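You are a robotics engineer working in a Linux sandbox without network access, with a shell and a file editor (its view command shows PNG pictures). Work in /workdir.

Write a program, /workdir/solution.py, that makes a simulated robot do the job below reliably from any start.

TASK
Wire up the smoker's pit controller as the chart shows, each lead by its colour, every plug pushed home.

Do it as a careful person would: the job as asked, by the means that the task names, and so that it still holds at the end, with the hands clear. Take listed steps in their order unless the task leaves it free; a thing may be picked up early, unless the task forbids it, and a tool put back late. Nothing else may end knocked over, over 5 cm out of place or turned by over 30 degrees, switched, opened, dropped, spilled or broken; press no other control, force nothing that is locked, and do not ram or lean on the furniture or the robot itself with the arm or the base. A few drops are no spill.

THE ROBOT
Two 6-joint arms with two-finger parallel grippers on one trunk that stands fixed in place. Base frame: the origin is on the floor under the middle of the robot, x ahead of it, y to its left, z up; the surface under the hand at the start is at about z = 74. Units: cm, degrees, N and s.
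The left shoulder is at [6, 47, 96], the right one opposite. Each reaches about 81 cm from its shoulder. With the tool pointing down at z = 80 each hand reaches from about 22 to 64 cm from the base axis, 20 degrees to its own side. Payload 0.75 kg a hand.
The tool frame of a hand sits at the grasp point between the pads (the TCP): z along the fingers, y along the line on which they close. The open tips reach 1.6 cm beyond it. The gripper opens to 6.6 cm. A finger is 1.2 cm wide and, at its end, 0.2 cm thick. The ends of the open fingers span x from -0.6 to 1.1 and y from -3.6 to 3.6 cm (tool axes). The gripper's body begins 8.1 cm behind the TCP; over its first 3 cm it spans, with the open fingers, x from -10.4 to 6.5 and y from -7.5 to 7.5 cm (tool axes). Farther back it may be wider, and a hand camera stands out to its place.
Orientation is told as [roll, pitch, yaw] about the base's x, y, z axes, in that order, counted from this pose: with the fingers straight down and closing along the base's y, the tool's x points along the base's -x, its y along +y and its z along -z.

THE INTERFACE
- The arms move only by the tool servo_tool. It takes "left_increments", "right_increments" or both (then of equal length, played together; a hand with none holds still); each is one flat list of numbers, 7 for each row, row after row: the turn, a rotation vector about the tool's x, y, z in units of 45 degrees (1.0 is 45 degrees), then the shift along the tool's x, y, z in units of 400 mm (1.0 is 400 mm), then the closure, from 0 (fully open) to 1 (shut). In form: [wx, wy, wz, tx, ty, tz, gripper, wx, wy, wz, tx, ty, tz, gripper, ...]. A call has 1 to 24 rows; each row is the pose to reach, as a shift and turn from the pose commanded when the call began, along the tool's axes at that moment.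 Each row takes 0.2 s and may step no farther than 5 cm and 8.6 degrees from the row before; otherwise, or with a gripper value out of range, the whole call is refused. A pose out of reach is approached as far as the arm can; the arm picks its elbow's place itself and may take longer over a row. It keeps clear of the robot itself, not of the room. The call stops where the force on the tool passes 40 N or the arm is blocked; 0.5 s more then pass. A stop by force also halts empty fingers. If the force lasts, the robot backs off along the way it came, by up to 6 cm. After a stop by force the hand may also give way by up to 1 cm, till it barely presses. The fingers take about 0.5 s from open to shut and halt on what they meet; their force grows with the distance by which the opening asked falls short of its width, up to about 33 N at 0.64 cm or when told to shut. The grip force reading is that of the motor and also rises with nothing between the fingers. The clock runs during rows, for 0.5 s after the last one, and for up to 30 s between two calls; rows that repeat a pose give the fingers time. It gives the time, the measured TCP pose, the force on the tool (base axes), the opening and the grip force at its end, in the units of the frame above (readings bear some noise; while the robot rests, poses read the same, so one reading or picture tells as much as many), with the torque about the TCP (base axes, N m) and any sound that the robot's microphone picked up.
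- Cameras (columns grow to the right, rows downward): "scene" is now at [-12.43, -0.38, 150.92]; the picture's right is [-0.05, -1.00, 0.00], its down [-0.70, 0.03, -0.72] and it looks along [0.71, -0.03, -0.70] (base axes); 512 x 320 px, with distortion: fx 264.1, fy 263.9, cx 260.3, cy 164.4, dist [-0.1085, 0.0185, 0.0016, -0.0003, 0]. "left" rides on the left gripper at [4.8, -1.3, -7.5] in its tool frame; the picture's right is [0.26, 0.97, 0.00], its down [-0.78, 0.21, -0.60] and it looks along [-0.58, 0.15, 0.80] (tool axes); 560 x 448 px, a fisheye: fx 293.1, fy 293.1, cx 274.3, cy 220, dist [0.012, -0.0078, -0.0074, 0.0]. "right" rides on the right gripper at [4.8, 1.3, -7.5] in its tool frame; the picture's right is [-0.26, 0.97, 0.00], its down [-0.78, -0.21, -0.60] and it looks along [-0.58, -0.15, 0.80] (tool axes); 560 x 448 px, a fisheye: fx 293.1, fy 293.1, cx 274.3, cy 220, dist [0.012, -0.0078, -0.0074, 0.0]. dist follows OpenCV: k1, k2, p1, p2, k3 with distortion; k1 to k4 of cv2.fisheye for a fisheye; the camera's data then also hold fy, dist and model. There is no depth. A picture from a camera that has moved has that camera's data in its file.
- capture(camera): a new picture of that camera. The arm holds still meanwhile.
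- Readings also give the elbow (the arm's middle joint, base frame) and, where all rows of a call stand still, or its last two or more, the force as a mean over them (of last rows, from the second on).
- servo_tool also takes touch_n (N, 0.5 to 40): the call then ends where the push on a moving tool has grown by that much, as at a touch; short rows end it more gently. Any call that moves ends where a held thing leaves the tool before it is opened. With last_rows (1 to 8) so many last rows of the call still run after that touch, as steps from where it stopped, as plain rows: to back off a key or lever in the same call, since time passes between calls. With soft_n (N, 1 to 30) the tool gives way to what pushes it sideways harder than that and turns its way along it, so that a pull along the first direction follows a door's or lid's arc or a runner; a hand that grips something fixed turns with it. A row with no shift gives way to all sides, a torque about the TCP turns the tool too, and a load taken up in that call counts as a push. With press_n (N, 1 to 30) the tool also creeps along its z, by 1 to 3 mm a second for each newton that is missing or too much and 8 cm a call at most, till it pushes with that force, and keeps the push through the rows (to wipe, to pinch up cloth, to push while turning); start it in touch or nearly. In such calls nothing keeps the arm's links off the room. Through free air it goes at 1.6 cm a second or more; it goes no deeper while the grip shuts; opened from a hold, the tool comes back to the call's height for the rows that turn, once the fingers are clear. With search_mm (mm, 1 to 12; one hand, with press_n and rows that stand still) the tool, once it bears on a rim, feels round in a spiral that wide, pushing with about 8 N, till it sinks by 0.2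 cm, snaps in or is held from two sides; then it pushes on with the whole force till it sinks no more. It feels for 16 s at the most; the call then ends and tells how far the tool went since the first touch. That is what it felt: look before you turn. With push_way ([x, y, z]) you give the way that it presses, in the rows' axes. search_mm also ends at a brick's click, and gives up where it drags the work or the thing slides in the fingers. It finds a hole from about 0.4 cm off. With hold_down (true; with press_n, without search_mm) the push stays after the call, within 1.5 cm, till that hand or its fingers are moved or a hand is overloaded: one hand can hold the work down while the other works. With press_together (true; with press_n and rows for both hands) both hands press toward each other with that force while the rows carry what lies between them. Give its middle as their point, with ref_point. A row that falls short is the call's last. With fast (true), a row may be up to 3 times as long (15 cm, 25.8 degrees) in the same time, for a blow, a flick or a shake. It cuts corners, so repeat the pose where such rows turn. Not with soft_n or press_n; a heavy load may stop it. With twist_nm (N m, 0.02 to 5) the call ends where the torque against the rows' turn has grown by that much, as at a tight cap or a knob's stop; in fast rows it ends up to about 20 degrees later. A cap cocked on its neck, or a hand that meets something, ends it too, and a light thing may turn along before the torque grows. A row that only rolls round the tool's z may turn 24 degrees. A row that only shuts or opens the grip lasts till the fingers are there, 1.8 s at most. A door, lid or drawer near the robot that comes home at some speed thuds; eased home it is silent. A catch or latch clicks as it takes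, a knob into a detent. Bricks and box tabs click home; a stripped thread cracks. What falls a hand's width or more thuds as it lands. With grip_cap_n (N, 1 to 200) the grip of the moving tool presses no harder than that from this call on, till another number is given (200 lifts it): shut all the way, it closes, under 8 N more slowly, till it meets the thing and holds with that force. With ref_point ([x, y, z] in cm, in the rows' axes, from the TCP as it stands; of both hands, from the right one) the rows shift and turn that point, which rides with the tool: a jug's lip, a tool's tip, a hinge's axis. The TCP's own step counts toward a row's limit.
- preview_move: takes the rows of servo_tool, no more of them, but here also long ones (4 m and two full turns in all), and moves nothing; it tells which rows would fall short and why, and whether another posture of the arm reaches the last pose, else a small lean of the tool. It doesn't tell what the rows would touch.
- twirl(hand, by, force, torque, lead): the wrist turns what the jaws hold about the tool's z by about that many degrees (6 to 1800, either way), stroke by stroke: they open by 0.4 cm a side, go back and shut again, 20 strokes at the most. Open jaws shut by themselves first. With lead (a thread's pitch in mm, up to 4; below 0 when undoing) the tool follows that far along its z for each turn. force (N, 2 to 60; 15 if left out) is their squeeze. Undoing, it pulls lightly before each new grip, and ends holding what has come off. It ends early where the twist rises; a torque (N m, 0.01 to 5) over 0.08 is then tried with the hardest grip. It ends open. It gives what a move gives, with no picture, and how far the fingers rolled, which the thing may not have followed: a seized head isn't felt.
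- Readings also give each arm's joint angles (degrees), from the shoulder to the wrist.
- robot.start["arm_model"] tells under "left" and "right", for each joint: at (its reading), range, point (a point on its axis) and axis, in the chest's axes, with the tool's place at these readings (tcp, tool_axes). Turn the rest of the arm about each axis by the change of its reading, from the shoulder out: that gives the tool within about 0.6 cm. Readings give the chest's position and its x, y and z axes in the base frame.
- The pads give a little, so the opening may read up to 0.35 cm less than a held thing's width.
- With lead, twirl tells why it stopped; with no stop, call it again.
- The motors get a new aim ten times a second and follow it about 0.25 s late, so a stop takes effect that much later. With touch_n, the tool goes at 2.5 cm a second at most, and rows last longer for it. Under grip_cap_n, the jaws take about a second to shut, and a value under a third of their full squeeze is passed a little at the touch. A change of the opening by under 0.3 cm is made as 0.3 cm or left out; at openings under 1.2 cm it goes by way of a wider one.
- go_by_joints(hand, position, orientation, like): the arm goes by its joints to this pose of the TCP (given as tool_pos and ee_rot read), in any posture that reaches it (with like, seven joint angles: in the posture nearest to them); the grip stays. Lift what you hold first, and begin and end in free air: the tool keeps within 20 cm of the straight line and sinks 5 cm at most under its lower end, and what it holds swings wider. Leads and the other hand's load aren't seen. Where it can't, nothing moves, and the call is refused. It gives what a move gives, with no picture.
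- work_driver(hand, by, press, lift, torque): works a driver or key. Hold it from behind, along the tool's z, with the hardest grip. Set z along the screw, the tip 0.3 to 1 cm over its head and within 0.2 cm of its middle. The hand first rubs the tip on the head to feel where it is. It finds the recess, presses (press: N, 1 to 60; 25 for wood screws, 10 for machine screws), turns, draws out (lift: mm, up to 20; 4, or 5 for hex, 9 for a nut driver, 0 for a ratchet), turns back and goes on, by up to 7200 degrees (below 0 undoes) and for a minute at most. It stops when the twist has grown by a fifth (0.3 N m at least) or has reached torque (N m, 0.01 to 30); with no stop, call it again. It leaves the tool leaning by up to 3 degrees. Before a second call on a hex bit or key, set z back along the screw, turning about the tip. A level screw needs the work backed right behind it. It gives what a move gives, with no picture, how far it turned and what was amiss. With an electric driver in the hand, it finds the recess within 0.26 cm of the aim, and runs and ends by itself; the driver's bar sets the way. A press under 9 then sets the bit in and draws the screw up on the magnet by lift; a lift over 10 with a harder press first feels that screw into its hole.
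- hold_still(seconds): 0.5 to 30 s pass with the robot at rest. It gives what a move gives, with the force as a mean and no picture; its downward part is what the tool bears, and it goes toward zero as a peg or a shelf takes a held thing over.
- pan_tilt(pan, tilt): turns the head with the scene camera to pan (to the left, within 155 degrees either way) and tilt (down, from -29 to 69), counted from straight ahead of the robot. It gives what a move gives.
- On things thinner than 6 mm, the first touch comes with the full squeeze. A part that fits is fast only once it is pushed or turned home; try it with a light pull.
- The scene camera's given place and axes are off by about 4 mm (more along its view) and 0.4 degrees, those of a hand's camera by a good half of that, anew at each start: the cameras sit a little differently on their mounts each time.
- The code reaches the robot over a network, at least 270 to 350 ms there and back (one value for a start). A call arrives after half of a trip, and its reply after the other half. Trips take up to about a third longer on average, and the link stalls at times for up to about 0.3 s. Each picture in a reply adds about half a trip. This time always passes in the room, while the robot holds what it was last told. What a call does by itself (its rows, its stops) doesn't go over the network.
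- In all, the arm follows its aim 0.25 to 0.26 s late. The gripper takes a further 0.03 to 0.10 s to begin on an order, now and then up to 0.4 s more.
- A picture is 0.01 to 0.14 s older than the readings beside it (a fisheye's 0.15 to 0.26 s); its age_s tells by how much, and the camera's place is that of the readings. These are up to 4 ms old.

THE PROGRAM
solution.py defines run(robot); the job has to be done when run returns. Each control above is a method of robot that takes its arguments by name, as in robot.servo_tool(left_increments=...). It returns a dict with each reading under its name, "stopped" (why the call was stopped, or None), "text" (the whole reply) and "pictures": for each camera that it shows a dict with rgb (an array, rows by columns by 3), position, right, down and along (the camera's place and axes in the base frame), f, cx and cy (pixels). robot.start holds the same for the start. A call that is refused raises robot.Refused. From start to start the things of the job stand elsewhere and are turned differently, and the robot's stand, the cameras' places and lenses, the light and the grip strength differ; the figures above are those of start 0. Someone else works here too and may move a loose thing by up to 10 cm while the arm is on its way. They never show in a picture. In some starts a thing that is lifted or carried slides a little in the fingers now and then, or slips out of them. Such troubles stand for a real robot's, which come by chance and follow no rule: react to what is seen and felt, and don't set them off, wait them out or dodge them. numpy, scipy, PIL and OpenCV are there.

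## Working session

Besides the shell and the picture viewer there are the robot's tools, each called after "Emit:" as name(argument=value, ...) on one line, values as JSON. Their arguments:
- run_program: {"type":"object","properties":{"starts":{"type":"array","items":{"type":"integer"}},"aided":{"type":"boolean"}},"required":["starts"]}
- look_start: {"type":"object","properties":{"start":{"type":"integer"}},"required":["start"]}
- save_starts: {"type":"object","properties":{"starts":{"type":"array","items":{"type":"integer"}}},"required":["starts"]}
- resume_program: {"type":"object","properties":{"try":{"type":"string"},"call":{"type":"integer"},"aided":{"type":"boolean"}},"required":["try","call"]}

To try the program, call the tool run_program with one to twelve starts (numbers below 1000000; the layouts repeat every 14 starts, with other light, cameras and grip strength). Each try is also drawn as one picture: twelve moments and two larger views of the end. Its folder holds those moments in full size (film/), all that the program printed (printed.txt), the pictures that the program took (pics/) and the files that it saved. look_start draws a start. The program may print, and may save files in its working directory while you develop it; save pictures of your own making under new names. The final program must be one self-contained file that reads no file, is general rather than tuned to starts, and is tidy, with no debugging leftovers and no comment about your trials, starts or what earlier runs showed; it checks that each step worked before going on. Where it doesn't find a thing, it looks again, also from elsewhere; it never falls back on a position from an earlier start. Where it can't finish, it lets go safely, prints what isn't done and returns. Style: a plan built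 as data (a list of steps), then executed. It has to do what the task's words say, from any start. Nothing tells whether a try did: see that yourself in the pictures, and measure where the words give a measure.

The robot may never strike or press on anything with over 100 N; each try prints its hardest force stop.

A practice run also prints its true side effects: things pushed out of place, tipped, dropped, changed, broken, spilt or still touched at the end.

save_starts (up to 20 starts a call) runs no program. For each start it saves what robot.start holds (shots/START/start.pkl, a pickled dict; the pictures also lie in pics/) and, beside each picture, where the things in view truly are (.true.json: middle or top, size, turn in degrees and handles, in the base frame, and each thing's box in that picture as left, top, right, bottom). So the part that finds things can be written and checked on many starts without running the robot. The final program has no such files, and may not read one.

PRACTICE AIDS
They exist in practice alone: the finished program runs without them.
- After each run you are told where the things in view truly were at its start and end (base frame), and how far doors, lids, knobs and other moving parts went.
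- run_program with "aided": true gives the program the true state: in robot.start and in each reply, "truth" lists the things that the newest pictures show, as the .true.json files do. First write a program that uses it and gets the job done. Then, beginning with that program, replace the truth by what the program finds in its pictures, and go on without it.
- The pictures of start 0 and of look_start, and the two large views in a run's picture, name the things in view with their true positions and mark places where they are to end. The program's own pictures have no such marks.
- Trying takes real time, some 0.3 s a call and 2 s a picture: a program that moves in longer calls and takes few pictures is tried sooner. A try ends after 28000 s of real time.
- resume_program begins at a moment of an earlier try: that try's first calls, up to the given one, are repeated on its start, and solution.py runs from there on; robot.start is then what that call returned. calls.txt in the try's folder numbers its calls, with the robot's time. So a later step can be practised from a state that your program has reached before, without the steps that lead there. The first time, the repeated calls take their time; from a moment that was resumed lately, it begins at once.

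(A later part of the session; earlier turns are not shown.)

View /workdir/v/m.png

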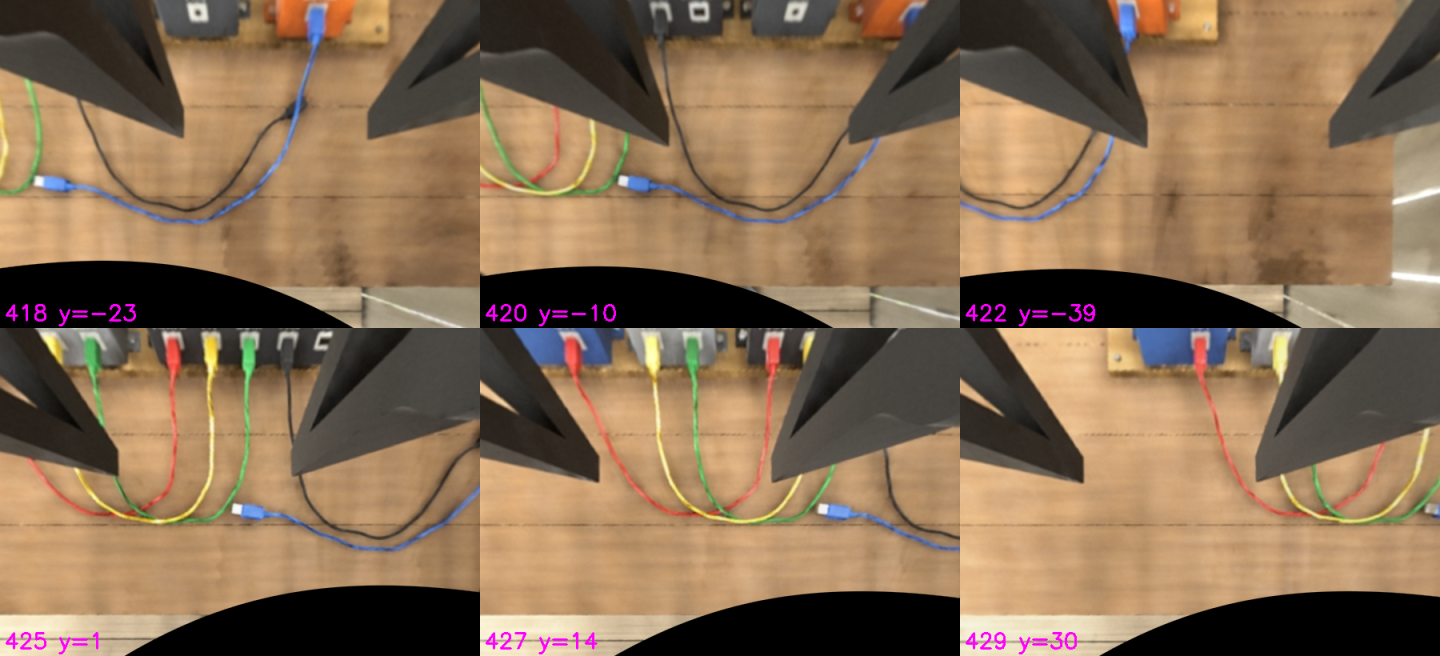

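```bash
cd /workdir && ls && wc -l src/*.py && cat src/10_base.py src/20_view.py
```

```text
__pycache__
an1.py
an10.py
an11.py
an12.py
an13.py
an14.py
an15.py
an16.py
an17.py
an18.py
an19.py
an2.py
an20.py
an21.py
an22.py
an23.py
an3.py
an4.py
an5.py
an6.py
an7.py
an8.py
an9.py
ba0.py
ba1.pkl
ba1.py
ba2.pkl
ba2.py
build.sh
dev.py
dev_hooks.py
dev_job.py
dev_test.py
exp1.py
exp2.py
exp3.py
exp4.py
exp5.py
exp_lib.py
fing0.py
fing1.pkl
fing1.py
full.sh
geo.py
kin.py
lib0.py
lp.py
mont.py
mv.py
ortho.py
pics
plot.py
plugfit0.py
pushes.py
pv.py
runs
shots
show.py
sm.py
solution.py
src
start0
stops.py
sv.py
t1.py
t2.py
t3.py
t4.py
t5.py
t6.py
t7.py
t8.py
t9.py
tr.sh
trk.py
v
zoom.py
  136 src/10_base.py
  202 src/20_view.py
  168 src/30_plug.py
  301 src/40_hand.py
   19 src/50_scene.py
   92 src/55_grip.py
  533 src/60_job.py
 1451 total
import collections
import contextlib
import functools
import itertools

import cv2
import numpy as np
from scipy import ndimage
from scipy.linalg import block_diag
from scipy.spatial.transform import Rotation

# Lengths are in cm and angles in degrees. Poses are 4 x 4 matrices.
# The board frame has its origin in the controller's MEAT socket, x into the
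# sockets, y to the left and z up.

# What the chart asks for: the two sockets that each lead joins.
CHART = {
    "red": ("battery OUT", "controller POWER"),
    "yellow": ("hub PIT", "controller PIT"),
    "green": ("hub MEAT", "controller MEAT"),
    "black": ("blower FAN", "controller FAN"),
    "blue": ("damper MOTOR", "controller DAMPER"),
}

# The build of the board.
SOCKET_Y = {
    "battery OUT": 30.5, "hub PIT": 21.7, "hub MEAT": 17.3,
    "controller POWER": 8.4, "controller PIT": 4.2, "controller MEAT": 0.0,
    "controller FAN": -4.2, "controller DAMPER": -8.4,
    "blower FAN": -19.0, "damper MOTOR": -32.0,
}
SOCKET_HEIGHT = 78.5
TABLE = -4.5
PLATE = 1.03
CASES = [(28.3, 38.0, 7.5), (15.2, 24.2, 3.8), (-10.9, 10.9, 9.4), (-23.7, -14.8, 10.4), (-36.3, -28.5, 6.0)]  # y, y, top

# The build of the plugs. A plug's frame lies in the middle of its body, x towards its tip.
BODY_LENGTH, BODY_HEIGHT, BODY_ROUNDING, BOOT_LENGTH = 2.8, 1.3, 0.25, 0.9
LYING_HEIGHT = TABLE + BODY_HEIGHT / 2
BODY_WIDTH = {"red": 1.3, "yellow": 1.3, "green": 1.3, "black": 1.3, "blue": 1.6}
PIN_LENGTH = {"red": 0.9, "yellow": 1.4, "green": 1.4, "black": 0.9, "blue": 1.3}


# ---------------------------------------------------------------- poses

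def rotation(vector):
    return cv2.Rodrigues(np.radians(np.asarray(vector, float)))[0]


def rotation_vector(matrix):
    skew = np.array([matrix[2, 1] - matrix[1, 2], matrix[0, 2] - matrix[2, 0], matrix[1, 0] - matrix[0, 1]]) / 2
    sine, cosine = np.linalg.norm(skew), (np.trace(matrix) - 1) / 2
    if cosine < -0.9:
        return np.degrees(cv2.Rodrigues(np.ascontiguousarray(matrix))[0].ravel())
    return np.degrees(skew * np.arctan2(sine, cosine) / max(sine, 1e-12))


def pose(place=(0, 0, 0), axes=np.eye(3)):
    result = np.eye(4)
    result[:3, :3], result[:3, 3] = axes, place
    return result


def motion(six):
    """The pose of a shift (three numbers) and a rotation vector (three more)."""
    return pose(six[:3], rotation(six[3:]))


def difference(a, b):
    """The six numbers for which a @ motion(them) is b."""
    step = inverse(a) @ b
    return np.r_[step[:3, 3], rotation_vector(step[:3, :3])]


def shortfall(goal, a):
    """The shift and the turn, along the axes of the frame that both are given in, which take `a` to `goal`."""
    return np.r_[goal[:3, 3] - a[:3, 3], rotation_vector(goal[:3, :3] @ a[:3, :3].T)]


def inverse(a):
    return pose(-a[:3, :3].T @ a[:3, 3], a[:3, :3].T)


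def carry(a, points):
    return np.asarray(points, float) @ a[:3, :3].T + a[:3, 3]


def angles(roll=0.0, pitch=0.0, yaw=0.0):
    return rotation([0, 0, yaw]) @ rotation([0, pitch, 0]) @ rotation([roll, 0, 0])


def tool_axes(roll=0.0, pitch=0.0, yaw=0.0):
    return angles(roll, pitch, yaw) @ np.diag([-1.0, 1.0, -1.0])


def squared_up(matrix):
    u, _, vt = np.linalg.svd(matrix)
    return u @ vt


def unit(vectors):
    return vectors / np.maximum(np.linalg.norm(vectors, axis=-1, keepdims=True), 1e-9)


def heading(a):
    return np.degrees(np.arctan2(a[1, 0], a[0, 0]))


def tilt(a):
    """How far the x axis points down."""
    return -np.degrees(np.arcsin(np.clip(a[2, 0], -1, 1)))


def roll_of(a):
    return np.degrees(np.arctan2(a[2, 1], a[2, 2]))


def levelled(a):
    return pose(a[:3, 3], angles(yaw=heading(a)))


def raised(a, height):
    return pose([0, 0, height]) @ a


def distance(a, b):
    return np.linalg.norm(a[:3, 3] - b[:3, 3])


def wrapped(angle):
    return (angle + 180) % 360 - 180


class Trouble(Exception):
    """A step did not work."""


# ---------------------------------------------------------------- pictures

class View:
    """One picture with its lens."""

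    def __init__(self, picture):
        self.rgb = cv2.GaussianBlur(picture["rgb"].astype(np.float32), (0, 0), 0.7)
        self.size = np.array(self.rgb.shape[1::-1])
        self.focal = np.array([picture["f"], picture.get("fy", picture["f"])])
        self.centre = np.array([picture["cx"], picture["cy"]])
        self.dist = np.asarray(picture.get("dist", np.zeros(5)), float)
        self.fisheye = picture.get("model") == "fisheye"
        axes = np.column_stack([picture["right"], picture["down"], picture["along"]])
        self.camera = self.given = pose(picture["position"], squared_up(axes))
        self.hidden = np.zeros(self.rgb.shape[:2], np.uint8)

    def colours(self):
        return colour_channels(self)

    def pixels(self, points):
        """Where points, given in the camera's frame, lie in the picture."""
        k = self.dist
        if self.fisheye:
            radius = np.hypot(points[..., 0], points[..., 1]) + 1e-9
            theta = np.minimum(np.arctan2(radius, points[..., 2]), 1.4)
            bent = theta * np.polyval([k[3], k[2], k[1], k[0], 1], theta ** 2)
            flat = points[..., :2] * (bent / radius)[..., None]
        else:
            x, y = points[..., 0] / points[..., 2], points[..., 1] / points[..., 2]
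            r2 = x * x + y * y
            gain = np.polyval([k[4], k[1], k[0], 1], r2)
            flat = np.stack([x * gain + 2 * k[2] * x * y + k[3] * (r2 + 2 * x * x),
                             y * gain + 2 * k[3] * x * y + k[2] * (r2 + 2 * y * y)], -1)
        return flat * self.focal + self.centre

    def shows(self, uv, margin=3, hidden=None):
        """Which pixels lie within the picture and are not hidden."""
        inside = ((uv > margin) & (uv < self.size - 1 - margin)).all(-1)
        if self.fisheye:
            inside &= np.linalg.norm(uv - self.centre, axis=-1) < 1.03 * self.focal[0] - margin
        index = np.clip(np.round(uv).astype(int), 0, self.size - 1)
        return inside & ((self.hidden if hidden is None else hidden)[index[..., 1], index[..., 0]] == 0)

    def shadow(self, corners):
        """The mask of a convex solid whose corners are given in the camera's frame."""
        corners = np.asarray(corners)
        rays = unit(corners)
        axis = unit(rays.mean(0))
        across = unit(np.cross(axis, [0, 1, 0]))
        flat = rays @ np.column_stack([across, np.cross(axis, across)]) / np.maximum(rays @ axis, 0.05)[:, None]
        ring = corners[cv2.convexHull(flat.astype(np.float32), returnPoints=False)[:, 0]]
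        share = np.linspace(0, 1, 8, endpoint=False)[None, :, None]
        rim = ring[:, None] * (1 - share) + np.roll(ring, -1, 0)[:, None] * share
        mask = np.zeros_like(self.hidden)
        return cv2.fillPoly(mask, [np.round(self.pixels(rim.reshape(-1, 3))).astype(np.int32)], 1)


def top_view(view, image, xs, ys, z):
    """An image of the view as laid on the level plane at height z, with rows along xs and columns along ys."""
    x, y = np.meshgrid(xs, ys, indexing="ij")
    uv = view.pixels(carry(inverse(view.camera), np.stack([x, y, np.full_like(x, z)], -1))).astype(np.float32)
    return cv2.remap(image, uv[..., 0], uv[..., 1], cv2.INTER_LINEAR), view.shows(uv)


class Outline:
    """Points on the edges of a thing. Across each, its channel rises towards `rise`."""

    def __init__(self):
        self.rows = np.zeros((0, 11))

    def line(self, a, b, rise, count, channel=0, noise=0.5):
        a, b = np.array(a, float), np.array(b, float)
        points = a + np.outer((np.arange(count) + 0.5) / count, b - a)
        rest = np.tile(np.r_[unit(b - a), rise, channel, noise], (count, 1))
        self.rows = np.vstack([self.rows, np.hstack([points, rest])])

    def panel(self, y0, y1, z0, z1, corner, counts, channel=0, sign=1):
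        """A rectangle on the front of the board."""
        for z, way in ((z0, sign), (z1, -sign)):
            self.line([0, y0 + corner, z], [0, y1 - corner, z], [0, 0, way], counts[0], channel)
        for y, way in ((y0, sign), (y1, -sign)):
            self.line([0, y, z0 + corner], [0, y, z1 - corner], [0, way, 0], counts[1], channel)


# A thing in a view: `place` turns some numbers into its pose in the camera's frame, and `outline` turns that pose
# into the rows of an Outline. `hidden`, unless it is None, replaces the view's own mask.
Sight = collections.namedtuple("Sight", "view channels outline place hidden")


def find_edges(sight, numbers, reach):
    """Looks across each outline point for its edge."""
    view, channels, hidden, seen = sight.view, sight.channels, sight.hidden, sight.place(numbers)
    rows = sight.outline(seen)
    uv = view.pixels(carry(seen, rows[:, :3]))
    along = unit(view.pixels(carry(seen, rows[:, :3] + 0.1 * rows[:, 3:6])) - uv)
    across = np.column_stack([-along[:, 1], along[:, 0]])
    rise = ((view.pixels(carry(seen, rows[:, :3] + 0.1 * rows[:, 6:9])) - uv) * across).sum(1)
    across *= np.sign(rise)[:, None]
    usable = view.shows(uv, 5, hidden) & (np.abs(rise) > 0.3)
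    rows, uv, along, across = rows[usable], uv[usable], along[usable], across[usable]
    steps = np.arange(-reach - 2, reach + 2.1, 0.5)
    spread = np.outer(1.6 * rows[:, 10], [-2, -1, 0, 1, 2])
    grid = (uv[:, None, None] + steps[None, :, None, None] * across[:, None, None]
            + spread[:, None, :, None] * along[:, None, None])
    layer = np.broadcast_to(rows[:, 9, None, None], grid.shape[:3])
    profile = ndimage.map_coordinates(channels, [layer, grid[..., 1], grid[..., 0]], order=1, mode="nearest").mean(2)
    slope = profile[:, 6:] - profile[:, :-6]
    before, middle, after, steps = slope[:, :-2], slope[:, 1:-1], slope[:, 2:], steps[4:-4]
    peaks = (middle > before) & (middle >= after) & (middle > 0.55)
    best = np.arange(len(uv)), np.argmax(peaks * np.minimum(middle, 1.5) * np.exp(-0.5 * (steps / reach) ** 2), 1)
    bend = np.minimum(before[best] - 2 * middle[best] + after[best], -1e-6)
    edge = uv + (steps[best[1]] + 0.25 * (before[best] - after[best]) / bend)[:, None] * across
    found = peaks[best] & view.shows(edge, 3, hidden)
    return rows[found], edge[found], across[found], len(rows)


class Fit:
    """Fits the numbers that place a thing to its edges in one sight or more.

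    The numbers are expected near zero with the covariance `prior`.
    Blur may shift all edges inwards or outwards alike, by about `swell` pixels.
    """

    def __init__(self, sights, prior, reaches, start=None, swell=0.01):
        def misses(numbers):
            return numbers[-1] + np.concatenate([
                ((sight.view.pixels(carry(sight.place(numbers[:-1]), points[:, :3])) - edge) * across).sum(1)
                for sight, (points, edge, across, _) in zip(sights, edges)])

        firmness = block_diag(np.linalg.inv(prior), swell ** -2)
        values = np.r_[np.zeros(len(prior)) if start is None else start, 0.0]
        for reach in reaches:
            edges = [find_edges(sight, values[:-1], reach) for sight in sights]
            rows, miss = np.vstack([found[0] for found in edges]), misses(values)
            slopes = np.column_stack([(misses(values + 0.01 * e) - miss) / 0.01 for e in np.eye(len(values))])
            for scale in (0.8, 0.5, 0.35, 0.35):
                weight = 1 / (1 + (miss / (scale * reach)) ** 2) ** 2 / (rows[:, 10] * max(1, reach / 3)) ** 2
                information = slopes.T @ (weight[:, None] * slopes) + firmness
                values = values - np.linalg.solve(information, slopes.T @ (weight * miss) + firmness @ values)
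                miss = misses(values)
        self.values, self.covariance = values[:-1], np.linalg.inv(information)[:-1, :-1]
        self.matched, self.expected = rows[np.abs(miss) < 2.2 * rows[:, 10]], sum(found[3] for found in edges)
        self.share, self.score = len(self.matched) / max(self.expected, 1), 2 * len(self.matched) - self.expected


# ---------------------------------------------------------------- the board and the fingers

def board_outline():
    outline = Outline()
    for name, y in SOCKET_Y.items():
        outline.panel(y - PLATE, y + PLATE, -PLATE, PLATE, 0.25, (5, 5))
        if name in CHART["blue"]:
            outline.panel(y - 0.64, y + 0.64, -0.45, 0.45, 0.15, (2, 1), sign=-1)
    outline.panel(-2.49, 9.11, 3.48, 6.95, 0.3, (14, 5), channel=1)
    for y in (-4.56, -6.55, -8.55):
        outline.panel(y - 0.85, y + 0.85, 4.18, 6.25, 0.3, (2, 2), channel=1)
    for low, high, _ in CASES:
        outline.line([0, low + 0.5, -3.13], [0, high - 0.5, -3.13], [0, 0, -1], int(high - low), 2, 1.0)
    outline.line([-0.53, -39.5, -4.37], [-0.53, 41, -4.37], [0, 0, 1], 64, 2, 1.0)
    return outline.rows


BOARD_OUTLINE = board_outline()
SOCKETS = np.array([[0, y, 0] for y in SOCKET_Y.values()])


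def board_channels(view):
    """Channels in which the white plates, the display and the yellowish board stand out."""
    red, green, blue = np.moveaxis(view.rgb, -1, 0)
    return np.stack([view.rgb.min(-1) / 55, np.log(green + 10) / 0.35,
                     (2 * green - red - blue) / (red + green + blue + 20) / 0.05])


def finger_outline(opening):
    outline = Outline()
    for side in (1, -1):
        def at(x, y, z):
            return [x, side * (y + opening / 2), z]
        outline.line(at(-0.18, 0.0, 1.58), at(-2.15, 0.55, -3.96), [-1, 0, 0], 16)
        outline.line(at(0.82, 0.27, 1.57), at(1.45, 1.53, -1.48), [1, side, 0], 10)
        outline.line(at(0.0, 0.0, 1.635), at(0.65, 0.02, 1.655), [0, -0.3 * side, 1], 3)
    return outline.rows


# A finger as convex parts in the tool's frame, y counted outwards from the pad.
FINGER_PARTS = [
    np.array([[-0.16, 0, 1.63], [0.81, 0, 1.66], [0.78, 0.2, 1.75], [-3.0, 0.78, -6.4], [2.0, 0.6, -5.0],
              [1.9, 2.4, -3.6], [-3.0, 2.6, -6.4]]),
    np.array([[x, y, z] for y in (0.8, 2.7) for x, z in ((2.0, -3.7), (2.7, -4.6), (2.5, -5.5), (1.2, -7.6), (-3.0, -7.6))]),
]
FINGER_HEEL = np.array([0.81, 0.0, 1.68])


def finger_mask(view, mount, opening, sides, margin):
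    mask = np.zeros_like(view.hidden)
    for side in sides:
        for part in FINGER_PARTS:
            mask |= view.shadow(carry(inverse(mount), (part + [0, opening / 2, 0]) * [1, side, 1]))
    return cv2.dilate(mask, np.ones((2 * margin + 1, 2 * margin + 1), np.uint8))
```

```bash
cd /workdir && cat src/60_job.py
```

```text
# ---------------------------------------------------------------- the job

STATIONS = (36, 20, 7, -7, -20, -36)
MAP_XS, MAP_YS = np.arange(-31, -0.6, 0.25), np.arange(-62, 62, 0.25)
# Where a plug's tip is aimed, one try after the other: towards the arm's own side, and upwards.
AIMS = [(0.08, 0.02), (0.16, 0.04), (0.08, 0.14), (0, 0), (0.08, -0.12)]
# The pushes in N, each with the depth that the tip must have reached for it.
PUSHES = [(8, -1), (14, 0.12), (19, 0.3), (24, 0.4), (29, 0.4), (36, 0.4)]
LEAD_REACH = 37     # how far a plug may be taken from the boot of its lead's other plug
TRAIL = pose([-6, 0, 3])     # from where a plug is brought to a spot on the table


def widened(cells, margin):
    """The cells of the table's map that lie within `margin` of these."""
    return cv2.dilate(cells.astype(np.uint8), np.ones((2 * round(margin / 0.25) + 1,) * 2, np.uint8)) > 0


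class Job:
    def __init__(self, robot):
        self.robot = robot
        self.hands = {name: Hand(robot, name) for name in ("left", "right")}
        self.parked, self.ready = set(), []
        self.board = None
        self.leads = {colour: np.zeros((len(MAP_XS), len(MAP_YS)), bool) for colour in CHART}
        self.served = {}     # for a socket, the hand that last brought a plug up to it, and its grip
        self.seated = {}     # for a socket whose plug has snapped in, the count of pops when it was last known to be home

    @property
    def free_hands(self):
        return [hand for hand in self.ready if hand.held is None]

    @property
    def pops(self):
        return sum(hand.heard["pop"] for hand in self.hands.values())

    # getting about

    def travel(self, hand, *goals):
        """Takes a hand to the poses given by way of free air, with the other arm out of the way."""
        for other in self.hands.values():
            if other is not hand and other.held is None:
                self.park(other)
        self.parked.discard(hand)
        detour = [aloft(hand.tool), aloft(goals[0])] if np.abs(difference(hand.tool, goals[0])).max() > 8 else []
        hand.move(*detour, *goals)

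    def park(self, hand):
        if hand not in self.parked:
            hand.move(aloft(hand.tool), hand.from_base([30, 46 * hand.side, 96]), speed=4)
            self.parked.add(hand)

    def anchors(self, colour):
        """Where the lead's cord leaves those of its plugs that are home."""
        return [np.array([-PLUGGED_LENGTH, SOCKET_Y[name], 0]) for name in CHART[colour] if name in self.seated]

    def overhead(self, hand, tool):
        """The tool's pose raised as far as the arm and the lead allow, so that the cord does not sweep the table."""
        for height in (16, 13, 10, 7, 5):
            place = np.r_[tool[:2, 3], height]
            for anchor in self.anchors(hand.errand.colour):
                way = place[:2] - anchor[:2]
                place[:2] = anchor[:2] + way * min(1, np.sqrt(LEAD_REACH ** 2 - height ** 2) / np.linalg.norm(way))
            lifted = aloft(pose(place, tool[:3, :3]))
            if hand.ease(lifted) > 0.1:
                break
        return lifted

    def bring(self, hand, behind, goal):
        """Carries a plug high over the other leads, and comes down behind the goal so that the cord trails."""
        hand.move(self.overhead(hand, hand.tool), self.overhead(hand, behind), behind, speed=2)
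        hand.move(goal, speed=1.5)

    # finding things

    def find_the_board(self):
        for hand in self.hands.values():
            hand.move(hand.from_base([30, 46 * hand.side, 96]), speed=4)
            self.parked.add(hand)
        for pan, down in ((0, 50), (0, 42), (10, 56), (-10, 46)):
            self.robot.pan_tilt(pan=pan, tilt=down)
            self.board = find_board(View(self.robot.capture(camera="scene")["pictures"]["scene"]))
            if self.board is not None:
                return
        raise Trouble("the board was not found")

    def calibrate(self, name):
        """Learns how the camera sits on the hand, and how far the arm's readings are off."""
        if self.board is None:
            raise Trouble(f"the {name} hand has no board to go by")
        hand = self.hands[name]
        hand.begin(self.board)
        for x, y, pitch in ((32, 36, 25), (34, 22, 25), (36, 44, 20)):
            self.travel(hand, hand.from_base([x, y * hand.side, 90], pitch=pitch))
            if hand.find_mount():
                break
        for x, y, z in ((33, 12, 98), (35, 20, 94), (36, 6, 93), (32, 26, 97)):
            hand.begin(self.board)
            self.travel(hand, hand.from_base([x, y * hand.side, z]))
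            view = hand.look(search=True)
            if view.located and all(self.look_at_board(hand, *spot) for spot in ((10, 10, 30), (16, -15, 20), (26, 0, 25))):
                for y in (36, 20, 7):
                    self.survey(hand, y * hand.side)
                self.ready.append(hand)
                return
        raise Trouble(f"the {name} hand does not make out the board")

    @staticmethod
    def look_at_board(hand, y, yaw, pitch):
        hand.move(pose([-13, y * hand.side, 6], tool_axes(pitch=-pitch, yaw=yaw * hand.side)))
        return hand.look().located or hand.look(search=True).located

    def survey(self, hand, y):
        """Looks down on the table from one station and notes where the leads lie."""
        hand.closure = 0
        self.travel(hand, hand.from_base([32, y, 98]))
        view = hand.look()
        for colour, cells in self.leads.items():
            lead, shown = top_view(view, view.colours[colour], MAP_XS, MAP_YS, TABLE + 0.25)
            shown &= np.abs(MAP_YS - view.camera[1, 3]) < 30
            cells[shown] = lead[shown] > 0.4
        self.leads["black"] &= ~widened(self.leads["blue"], 0.5)     # Blue blurred into the table looks black.
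        return view

    def likely_y(self, colour):
        columns = np.nonzero(self.leads[colour])[1]
        return np.median(MAP_YS[columns] if len(columns) else [SOCKET_Y[name] for name in CHART[colour]])

    def stations(self, colour):
        """The stations with the free hands that serve them, the one nearest to the lead first."""
        likely = self.likely_y(colour) + self.board[1]
        return [(hand, y) for y in sorted(STATIONS, key=lambda y: abs(y - likely))
                for hand in self.free_hands if y * hand.side > 0]

    def contact(self, colour, other, margin):
        """The area, in square cm, with which a lead lies within `margin` of another."""
        return np.sum(self.leads[colour] & widened(self.leads[other], margin)) * 0.25 ** 2

    def locate(self, colour, socket, mistaken):
        """The loose plug that suits this socket: the left plug for the left socket, so that the lead is not twisted."""
        free, found = [name for name in CHART[colour] if name not in self.seated], []
        for station in self.stations(colour):
            found = distinct(found + [(score, plug) for score, plug in find_plugs(self.survey(*station), colour)
                                      if score > CLEAR_SCORE or all(distance(plug, other) > 2 for other in mistaken)])
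            if sum(score > CLEAR_SCORE for score, _ in found) >= len(free):
                break
        if not found:
            raise Trouble(f"no loose {colour} plug is to be seen")
        outer = max if socket == max(free, key=SOCKET_Y.get) else min
        return outer((plug for _, plug in found[:len(free)]), key=lambda plug: plug[1, 3])

    def examine(self, hand, colour, plug, tool):
        """Measures a plug from two places over it, with the fingers shut. Gives None if there is none."""
        hand.closure = 1
        above = tool @ HOVER
        self.travel(hand, max((raised(above @ pose([0, y, 0]), 1) for y in (5 * hand.side, -5 * hand.side)),
                              key=lambda aside: ease_at(hand, aside, self.seated)))
        side_view = hand.look()
        hand.move(above, speed=1.5)
        views = [hand.look(), side_view]
        for views in (views, views[::-1]):
            near = [other for _, other in find_plugs(views[0], colour, 0.75) if distance(other, plug) < 6]
            if near:
                return squared(colour, measure_plug(views, colour, min(near, key=lambda other: distance(other, plug))))
        return None

    # choosing how to take a plug

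    def ease_of_picking(self, hand, tool):
        return min(ease_at(hand, tool, self.seated), hand.ease(tool @ HOVER))

    def best_way(self, ways, plug, favoured=None):
        """Of the ways into a socket, the best one that can also pick this plug up, rated for both. Or None."""
        rated = []
        for ease, hand, pitch in ways:
            pick = self.ease_of_picking(hand, plug @ grip_pose(pitch))
            if pick > 0:
                rated.append(Way(min(pick, 0.6) + min(ease, 0.6) + 0.1 * (pick + ease) + 0.5 * (hand is favoured), hand, pitch))
        return max(rated, key=lambda way: way.ease, default=None)

    def free_spot(self, hand, colour, plug, grip, ways):
        """A place to lay the plug, clear of the other leads, from where it can be taken into its socket."""
        far = np.hypot(MAP_XS[:, None] - plug[0, 3], MAP_YS - plug[1, 3]) > 9
        others = np.any([cells & (far | (name != colour)) for name, cells in self.leads.items()], 0)
        room = cv2.distanceTransform((~others).astype(np.uint8), cv2.DIST_L2, 3) * 0.25
        rows, columns = np.nonzero(self.leads[colour] & far)
        rest = np.array([MAP_XS[rows].mean(), MAP_YS[columns].mean()]) if len(rows) > 20 else plug[:2, 3]
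        spots = []
        for x, y, yaw in itertools.product(np.arange(-22, -8, 1.5), np.arange(-40, 40.1, 1.5), (-40, -20, 0, 20, 40)):
            spot = lying(x, y, yaw)
            if distance(spot, plug) > 4 and all(np.linalg.norm(spot[:3, 3] - end) < LEAD_REACH - 3 for end in self.anchors(colour)):
                cells = (carry(spot, np.outer(np.arange(-4, 4), [1, 0, 0]))[:, :2] - [MAP_XS[0], MAP_YS[0]]) / 0.25
                clear = min((room[tuple(cells.astype(int).T)] + [1.5, 1, 0, 0, 0, 0, 0, 0]).min(), 3)
                bend = abs(wrapped(np.degrees(np.arctan2(y - rest[1], x - rest[0])) - yaw))
                spots.append((clear + 0.08 * min(-x, 16) - 0.03 * distance(spot, plug) - 0.012 * bend, spot))
        best = (-np.inf, None)
        for worth, spot in sorted(spots, key=lambda pair: -pair[0]):
            if worth + 2.8 < best[0]:
                break
            if ease_at(hand, spot @ grip, self.seated) > 0 and ease_at(hand, spot @ TRAIL @ grip) > 0:
                way = self.best_way(ways, spot)
                if way and worth + 2 * way.ease > best[0]:
                    best = (worth + 2 * way.ease, spot)
        return best[1]

    def choose(self, colour, plug, ways, failures, favoured=None):
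        """The hand, the tool's pose and the hold for taking up a plug, and the spot to lay it if it lies awkwardly."""
        holds = holds_on(colour)
        way = None if failures else self.best_way(ways, plug, favoured)
        if way:
            return way.hand, plug @ grip_pose(way.pitch), holds[0], None
        for index in range(failures, failures + len(holds)):
            hold, options = holds[index % len(holds)], []
            for hand, pitch, turn in itertools.product(self.free_hands, range(2, 43, 4), (0, 180)):
                tool = levelled(plug @ pose([hold.along, 0, 0])) @ grip_pose(pitch, turn, hold.height)
                ease = self.ease_of_picking(hand, tool)
                if ease > 0:
                    options.append((min(ease, 0.7) + 0.5 * (hand is favoured) - 0.01 * abs(pitch - 26) - turn / 180, hand, tool))
            for _, hand, tool in sorted(options, key=lambda option: -option[0])[:12]:
                spot = self.free_spot(hand, colour, plug, inverse(laid_flat(plug)) @ tool, ways)
                if spot is not None:
                    return hand, tool, hold, spot
        raise Trouble(f"the {colour} plug is out of reach")

    # handling a plug

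    def pick(self, hand, colour, plug, tool, hold):
        """Grips a plug from above. The fingers open only just over it, so as to part other cords."""
        rear = 1.5 * abs(plug[2, 0])
        if np.abs(difference(hand.tool, tool @ HOVER)).max() > 8:
            self.travel(hand, tool @ HOVER)
        hand.move(raised(tool, 3.2 + rear), raised(tool, 2.4 + rear), speed=1)
        seen, fit = fit_plug([hand.look()], colour, plug, [0.3, 0.3, 0.05, 1, 1, 5], (9, 6, 4, 2))
        if fit.share > 0.3:
            plug, tool = seen, seen @ inverse(plug) @ tool
        meant, tool = inverse(tool) @ plug, over_table(tool)
        hand.creep(raised(tool, 1.7 + rear), raised(tool, 1.15 + rear))
        hand.set_fingers(hold.thickness + 1.1)
        hand.creep(*(raised(tool, height) for height in np.arange(0, 1 + rear, 0.55)[::-1]))
        for _ in range(3):
            if 0.1 < hand.tool[2, 3] - tool[2, 3] < 0.55:
                hand.creep(tool)
        held = meant @ motion(difference(meant, inverse(hand.tool) @ plug) * [1, 0, 1, 0, 1, 0])
        hand.set_fingers(0)
        if hand.stopped or hand.opening < 0.15:
            raise Trouble(f"the fingers missed the {colour} plug")
        hand.held = hand.gripped = held

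    @staticmethod
    def check_grip(hand, colour):
        if not -0.25 < hand.opening - BODY_WIDTH[colour] < 0.05 or carry(inverse(hand.gripped), FINGER_HEEL)[2] > 0:
            raise Trouble(f"the fingers have no firm hold on the {colour} plug")

    def watch_plug(self, hand):
        """Looks how the plug sits in the fingers, in which it may have slid or turned."""
        view, colour, expected = hand.look(), hand.errand.colour, hand.tool @ hand.gripped
        self.check_grip(hand, colour)
        near_finger = finger_mask(view, hand.mount, hand.opening, (-hand.side,), 1)
        plug, fit = fit_plug([view], colour, expected, [0.2, 0.05, 0.12, 0.5, 2, 0.7], (9, 6, 4, 2), near_finger)
        score = fit.score + 15
        for pitch in (0, -35, -70, 30):
            other, fit = fit_plug([view], colour, expected @ pose(axes=angles(pitch=pitch)), [0.6, 0.05, 0.4, 0.5, 10, 0.7],
                                  (20, 14, 9, 6, 4, 2), near_finger)
            if fit.score > score:
                plug, score = other, fit.score
        hand.held = inverse(hand.tool) @ plug
        if (distance(plug, expected) > 0.6 or abs(difference(expected, plug)[4]) > 16
                or ease_of_plugging(hand, colour, hand.errand.socket, inverse(hand.held), slack=0.4) < -0.5):
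            raise Trouble(f"the {colour} plug has slid in the fingers")

    def lay_down(self, hand, spot, grip):
        """Lays the plug in the hand on a spot. One that stands on its narrow side is tipped over."""
        colour = hand.errand.colour
        rolls = (45, -45) if BODY_HEIGHT - 0.25 < hand.opening < BODY_WIDTH[colour] - 0.25 else (0,)
        tool = max((clear_of_table(colour, spot @ pose(axes=angles(roll)) @ grip, hand.held) for roll in rolls), key=hand.ease)
        self.bring(hand, spot @ TRAIL @ grip, raised(tool, 1.2))
        hand.creep(raised(tool, 0.2))
        self.let_go(hand)

    @staticmethod
    def let_go(hand):
        hand.set_fingers(max(hand.opening + 1.2, 2.4))
        hand.held = None
        hand.move(hand.tool @ pose([0, 0, -5]), speed=1.5)

    def put_away(self, hand):
        """Lays down the plug after a mishap. One that is stuck in its socket is left there."""
        colour, socket, origin = hand.errand
        if hand.opening < 0.15 or self.depth(hand) > 0.15:
            self.let_go(hand)
        else:
            grip = inverse(hand.gripped)
            spot = self.free_spot(hand, colour, origin, grip, ways_into(self.ready, colour, socket))
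            self.lay_down(hand, origin if spot is None else spot, grip)

    def fetch(self, colour, socket):
        """Takes up the plug for a socket, and gives the hand. A plug that lies awkwardly is first laid elsewhere."""
        ways, plug, mistaken, failures = ways_into(self.free_hands, colour, socket), None, [], 0
        if not ways:
            raise Trouble(f"{socket} is out of reach")
        for _ in range(10):
            expected = self.locate(colour, socket, mistaken) if plug is None else plug
            examiner, tool, _, _ = self.choose(colour, expected, ways, failures)
            plug = self.examine(examiner, colour, expected, tool)
            if plug is None:
                mistaken.append(expected)
                continue
            hand, tool, hold, spot = self.choose(colour, plug, ways, failures, examiner)
            if hand is not examiner:
                continue
            hand.errand = Errand(colour, socket, laid_flat(plug))
            try:
                self.pick(hand, colour, plug, tool, hold)
                if spot is None:
                    self.check_grip(hand, colour)
                hand.move(pose(angles(yaw=heading(plug)) @ [-1.5, 0, 4]) @ hand.tool, speed=1.5)
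                if spot is None:
                    return hand
                self.lay_down(hand, spot, inverse(laid_flat(plug)) @ tool)
                plug, failures = spot, 0
            except Trouble as trouble:
                print(f"{trouble}; trying again")
                self.let_go(hand)
                plug, failures = None, failures + 1
        raise Trouble(f"the {colour} plug could not be picked up")

    # plugging in

    @staticmethod
    def depth(hand):
        """How far the tip of the plug in the hand has gone into its socket."""
        return carry(hand.tool @ hand.held, tip_of(hand.errand.colour))[0]

    def withdraw(self, hand):
        hand.move(pose([-1.5 - self.depth(hand), 0, 0]) @ hand.tool, speed=0.6)

    def push_home(self, hand):
        """Pushes the plug harder and harder, wiggling it a little. Lets go if it snaps in, and else draws it back."""
        colour, socket, _ = hand.errand
        middle, last, hand.heard["snap"] = hand.held[:3, 3], 0, 0
        sway = [(5 * np.sin(turn), 5 * np.cos(turn)) for turn in np.radians(np.arange(0, 360, 45))]
        for push, least_depth in PUSHES:
            if hand.heard["snap"] or self.depth(hand) < least_depth:
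                break
            ramp = [(force, 0, 0) for force in np.linspace(last, push, 4)[1:]]
            hand.lean(middle, ramp + [(push, *side) for side in sway] + [(push, 0, 0)] * 2)
            last = 0 if hand.stopped else push
        hand.lean(middle, [(0.5 * last, 0, 0)] + [(-2, 0, 0)] * 3)
        if hand.heard["snap"]:
            self.seated[socket] = self.pops
            self.let_go(hand)
            return True
        entered = self.depth(hand) > PIN_LENGTH[colour] - 0.4
        self.withdraw(hand)
        if entered:
            raise Trouble(f"the {colour} plug sticks in {socket}")
        return False

    def insert(self, hand):
        """Brings the plug up to the socket in small steps and pushes it home. After a miss it aims a little aside."""
        def tool(gap):
            return before_socket(colour, socket, gap, (outwards * hand.side, upwards)) @ inverse(hand.held)

        colour, socket, _ = hand.errand
        for outwards, upwards in AIMS:
            hand.move(tool(3.2), speed=1.5)
            for gaps in ((2.5,), (1.8, 1.25)):
                hand.creep(*map(tool, gaps))
                self.watch_plug(hand)
            self.served[socket] = hand, grip_pose(round(np.degrees(np.arcsin(hand.gripped[2, 0]))))
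            hand.creep(*map(tool, (0.9, 0.6, 0.35, 0.12, -0.25)))
            if self.push_home(hand):
                return
        raise Trouble(f"the {colour} plug does not find its way into {socket}")

    def tow(self, hand):
        """Draws the lead in the hand far out to that hand's side."""
        x, grip = max(-20, TABLE_EDGE + 10 - self.board[0]), inverse(hand.held)
        hand.move(self.overhead(hand, hand.tool), speed=2)
        hand.move(*(pose([x, y * hand.side, 14], angles(yaw=30 * hand.side)) @ grip for y in (26, 50)), speed=1.3)

    def deliver(self, hand):
        """Plugs in the plug in the hand. Its lead is first drawn out from any plugged one that it could pull on."""
        colour, socket, _ = hand.errand
        for other, ends in CHART.items():
            apart = sum(SOCKET_Y[name] for name in CHART[colour]) - sum(SOCKET_Y[name] for name in ends)
            if (not self.anchors(colour) and len(self.anchors(other)) == 2 and apart * hand.side > 50
                    and self.contact(colour, other, 1.25) > 0.2):
                self.tow(hand)
                break
        self.bring(hand, *(before_socket(colour, socket, away, (0, up)) @ inverse(hand.held) for away, up in ((11, 2), (4.5, 1))))
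        self.insert(hand)

    def gap_at(self, colour, socket):
        """How far a plug of this colour stands out of the socket, or None if none is seen there."""
        if socket not in self.served:
            return None
        home, (hand, grip) = in_socket(colour, socket), self.served[socket]
        hand.closure = 1 - (BODY_WIDTH[colour] + 1.2) / FULL_OPENING
        for shift in ([0, 0, -5], [0, 2 * hand.side, -8], [0, -2 * hand.side, -8]):
            self.travel(hand, home @ grip @ pose(shift))
            view = hand.look()
            plug, fit = max((fit_plug([view], colour, pose([-out, 0, 0]) @ home, spread, (9, 6, 4, 2)) for out, spread in
                             ((0, [0.4, 0.03, 0.03, 10, 1, 1]), (0.8, [0.4, 0.05, 0.06, 10, 2, 2]))),
                            key=lambda result: len(result[1].matched))
            if view.located and fit.share > (0.3 if colour == "black" else 0.4) and fit.expected > 15:
                return home[0, 3] - plug[0, 3]
        return None

    def inspect(self, colour, socket):
        """Looks whether a plug is still home, more strictly if one has been heard to pop out. Gives its gap."""
        gap, pops = self.gap_at(colour, socket), self.seated.pop(socket, None)
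        if pops is not None and gap is not None and gap < (0.55 if pops == self.pops else 0.25):
            self.seated[socket] = self.pops
        return gap

    def take_hold(self, colour, socket, gap):
        """Grips the plug that has just been seen to stand out of a socket by `gap`, and gives the hand."""
        hand, grip = self.served[socket]
        tool = pose([-gap, 0, 0]) @ in_socket(colour, socket) @ grip
        hand.move(tool @ pose([0, 0, -4]), speed=1.5)
        hand.creep(*(tool @ pose([0, 0, -back]) for back in (3, 2, 1.2, 0.5, 0, 0)))
        hand.set_fingers(0)
        hand.held = hand.gripped = inverse(grip)
        hand.errand = Errand(colour, socket, lying(-12, SOCKET_Y[socket], 0))
        return hand

    def plug_in(self, colour, socket):
        """Sees to it that a plug of this colour is home in the socket."""
        for tries_left in range(5, -1, -1):
            gap = self.inspect(colour, socket)
            if socket in self.seated:
                return
            if not tries_left:
                raise Trouble(f"the {colour} lead could not be plugged into {socket}")
            if gap is None:
                self.attempt(Job.deliver, self.fetch(colour, socket))
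            else:
                self.attempt(Job.press_in, self.take_hold(colour, socket, gap))

    def press_in(self, hand):
        if not self.push_home(hand):
            self.insert(hand)

    def lay_out(self, colour, socket):
        """Lifts a lead clear by the plug that is home in `socket`, so that its loose end comes down in the open."""
        gap = self.inspect(colour, socket)
        if socket in self.seated:
            hand = self.take_hold(colour, socket, gap)
            del self.seated[socket]
            self.withdraw(hand)
            likely = np.mean([SOCKET_Y[name] for name in CHART[colour]])
            high = max((pose([-14, y, 43]) @ inverse(hand.held) for y in range(-40, 41, 4)),
                       key=lambda tool: min(hand.ease(tool), hand.ease(raised(tool, -27)), 0.4) - 0.01 * abs(tool[1, 3] - likely))
            hand.move(pose([-8, 0, 2]) @ hand.tool, raised(high, -27), high, speed=1.5)
            self.deliver(hand)

    # the steps of the plan

    def part(self, left_lead, right_lead):
        """Pulls two leads apart by their outer plugs if they are twisted together, and plugs those in."""
        if len(self.ready) == 2 and self.contact(left_lead, right_lead, 0.75) > 4:
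            for colour, outer in ((left_lead, max), (right_lead, min)):
                hand = self.fetch(colour, outer(CHART[colour], key=SOCKET_Y.get))
                hand.move(pose([0, 10 * hand.side, 2]) @ hand.tool, speed=1.5)
            for step, hand in itertools.product((self.tow, self.deliver), self.ready):
                step(hand)

    def wire(self, colour):
        """Plugs in both ends of a lead, first the one that has farther to go."""
        if not self.ready:
            raise Trouble(f"no hand is ready for the {colour} lead")
        if not self.anchors(colour):
            self.survey(*self.stations(colour)[0])
        for socket in sorted(CHART[colour], key=lambda name: (name not in self.seated, -abs(SOCKET_Y[name] - self.likely_y(colour)))):
            self.attempt(Job.plug_in, colour, socket)

    def check_wiring(self):
        """Looks at all plugs again and mends what is amiss, until a round finds nothing."""
        for rounds_left in range(4, -1, -1):
            for colour, socket in sorted(WIRING, key=lambda pair: SOCKET_Y[pair[1]]):
                self.attempt(Job.inspect, colour, socket)
            missing = [(colour, socket) for colour, socket in WIRING if socket not in self.seated]
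            if not missing or not rounds_left or not self.ready:
                return
            for colour, socket in missing:
                if not self.attempt(Job.plug_in, colour, socket):
                    for other_end in self.seated.keys() & CHART[colour]:
                        if self.attempt(Job.lay_out, colour, other_end):
                            self.attempt(Job.plug_in, colour, socket)

    def rest(self):
        for hand in self.hands.values():
            self.park(hand)

    def attempt(self, step, *details):
        """Runs a step and tells whether it worked. If not, the hands are left empty."""
        try:
            step(self, *details)
            return True
        except (Trouble, self.robot.Refused) as trouble:
            print(trouble)
        for hand, release in itertools.product(self.hands.values(), (self.put_away, self.let_go)):
            if hand.held is not None:
                with contextlib.suppress(Trouble, self.robot.Refused):
                    release(hand)
        return False


WIRING = [(colour, socket) for colour, sockets in CHART.items() for socket in sockets]
PLAN = [
    (Job.find_the_board,),
    (Job.calibrate, "left"),
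    (Job.calibrate, "right"),
    (Job.part, "red", "blue"),
    (Job.wire, "blue"),
    (Job.wire, "red"),
    (Job.wire, "green"),
    (Job.wire, "yellow"),
    (Job.wire, "black"),
    (Job.check_wiring,),
    (Job.rest,),
]


def run(robot):
    job = Job(robot)
    for step, *details in PLAN:
        job.attempt(step, *details)
    for colour, socket in WIRING:
        if socket not in job.seated:
            print(f"Not done: no {colour} plug is home in {socket}")
```

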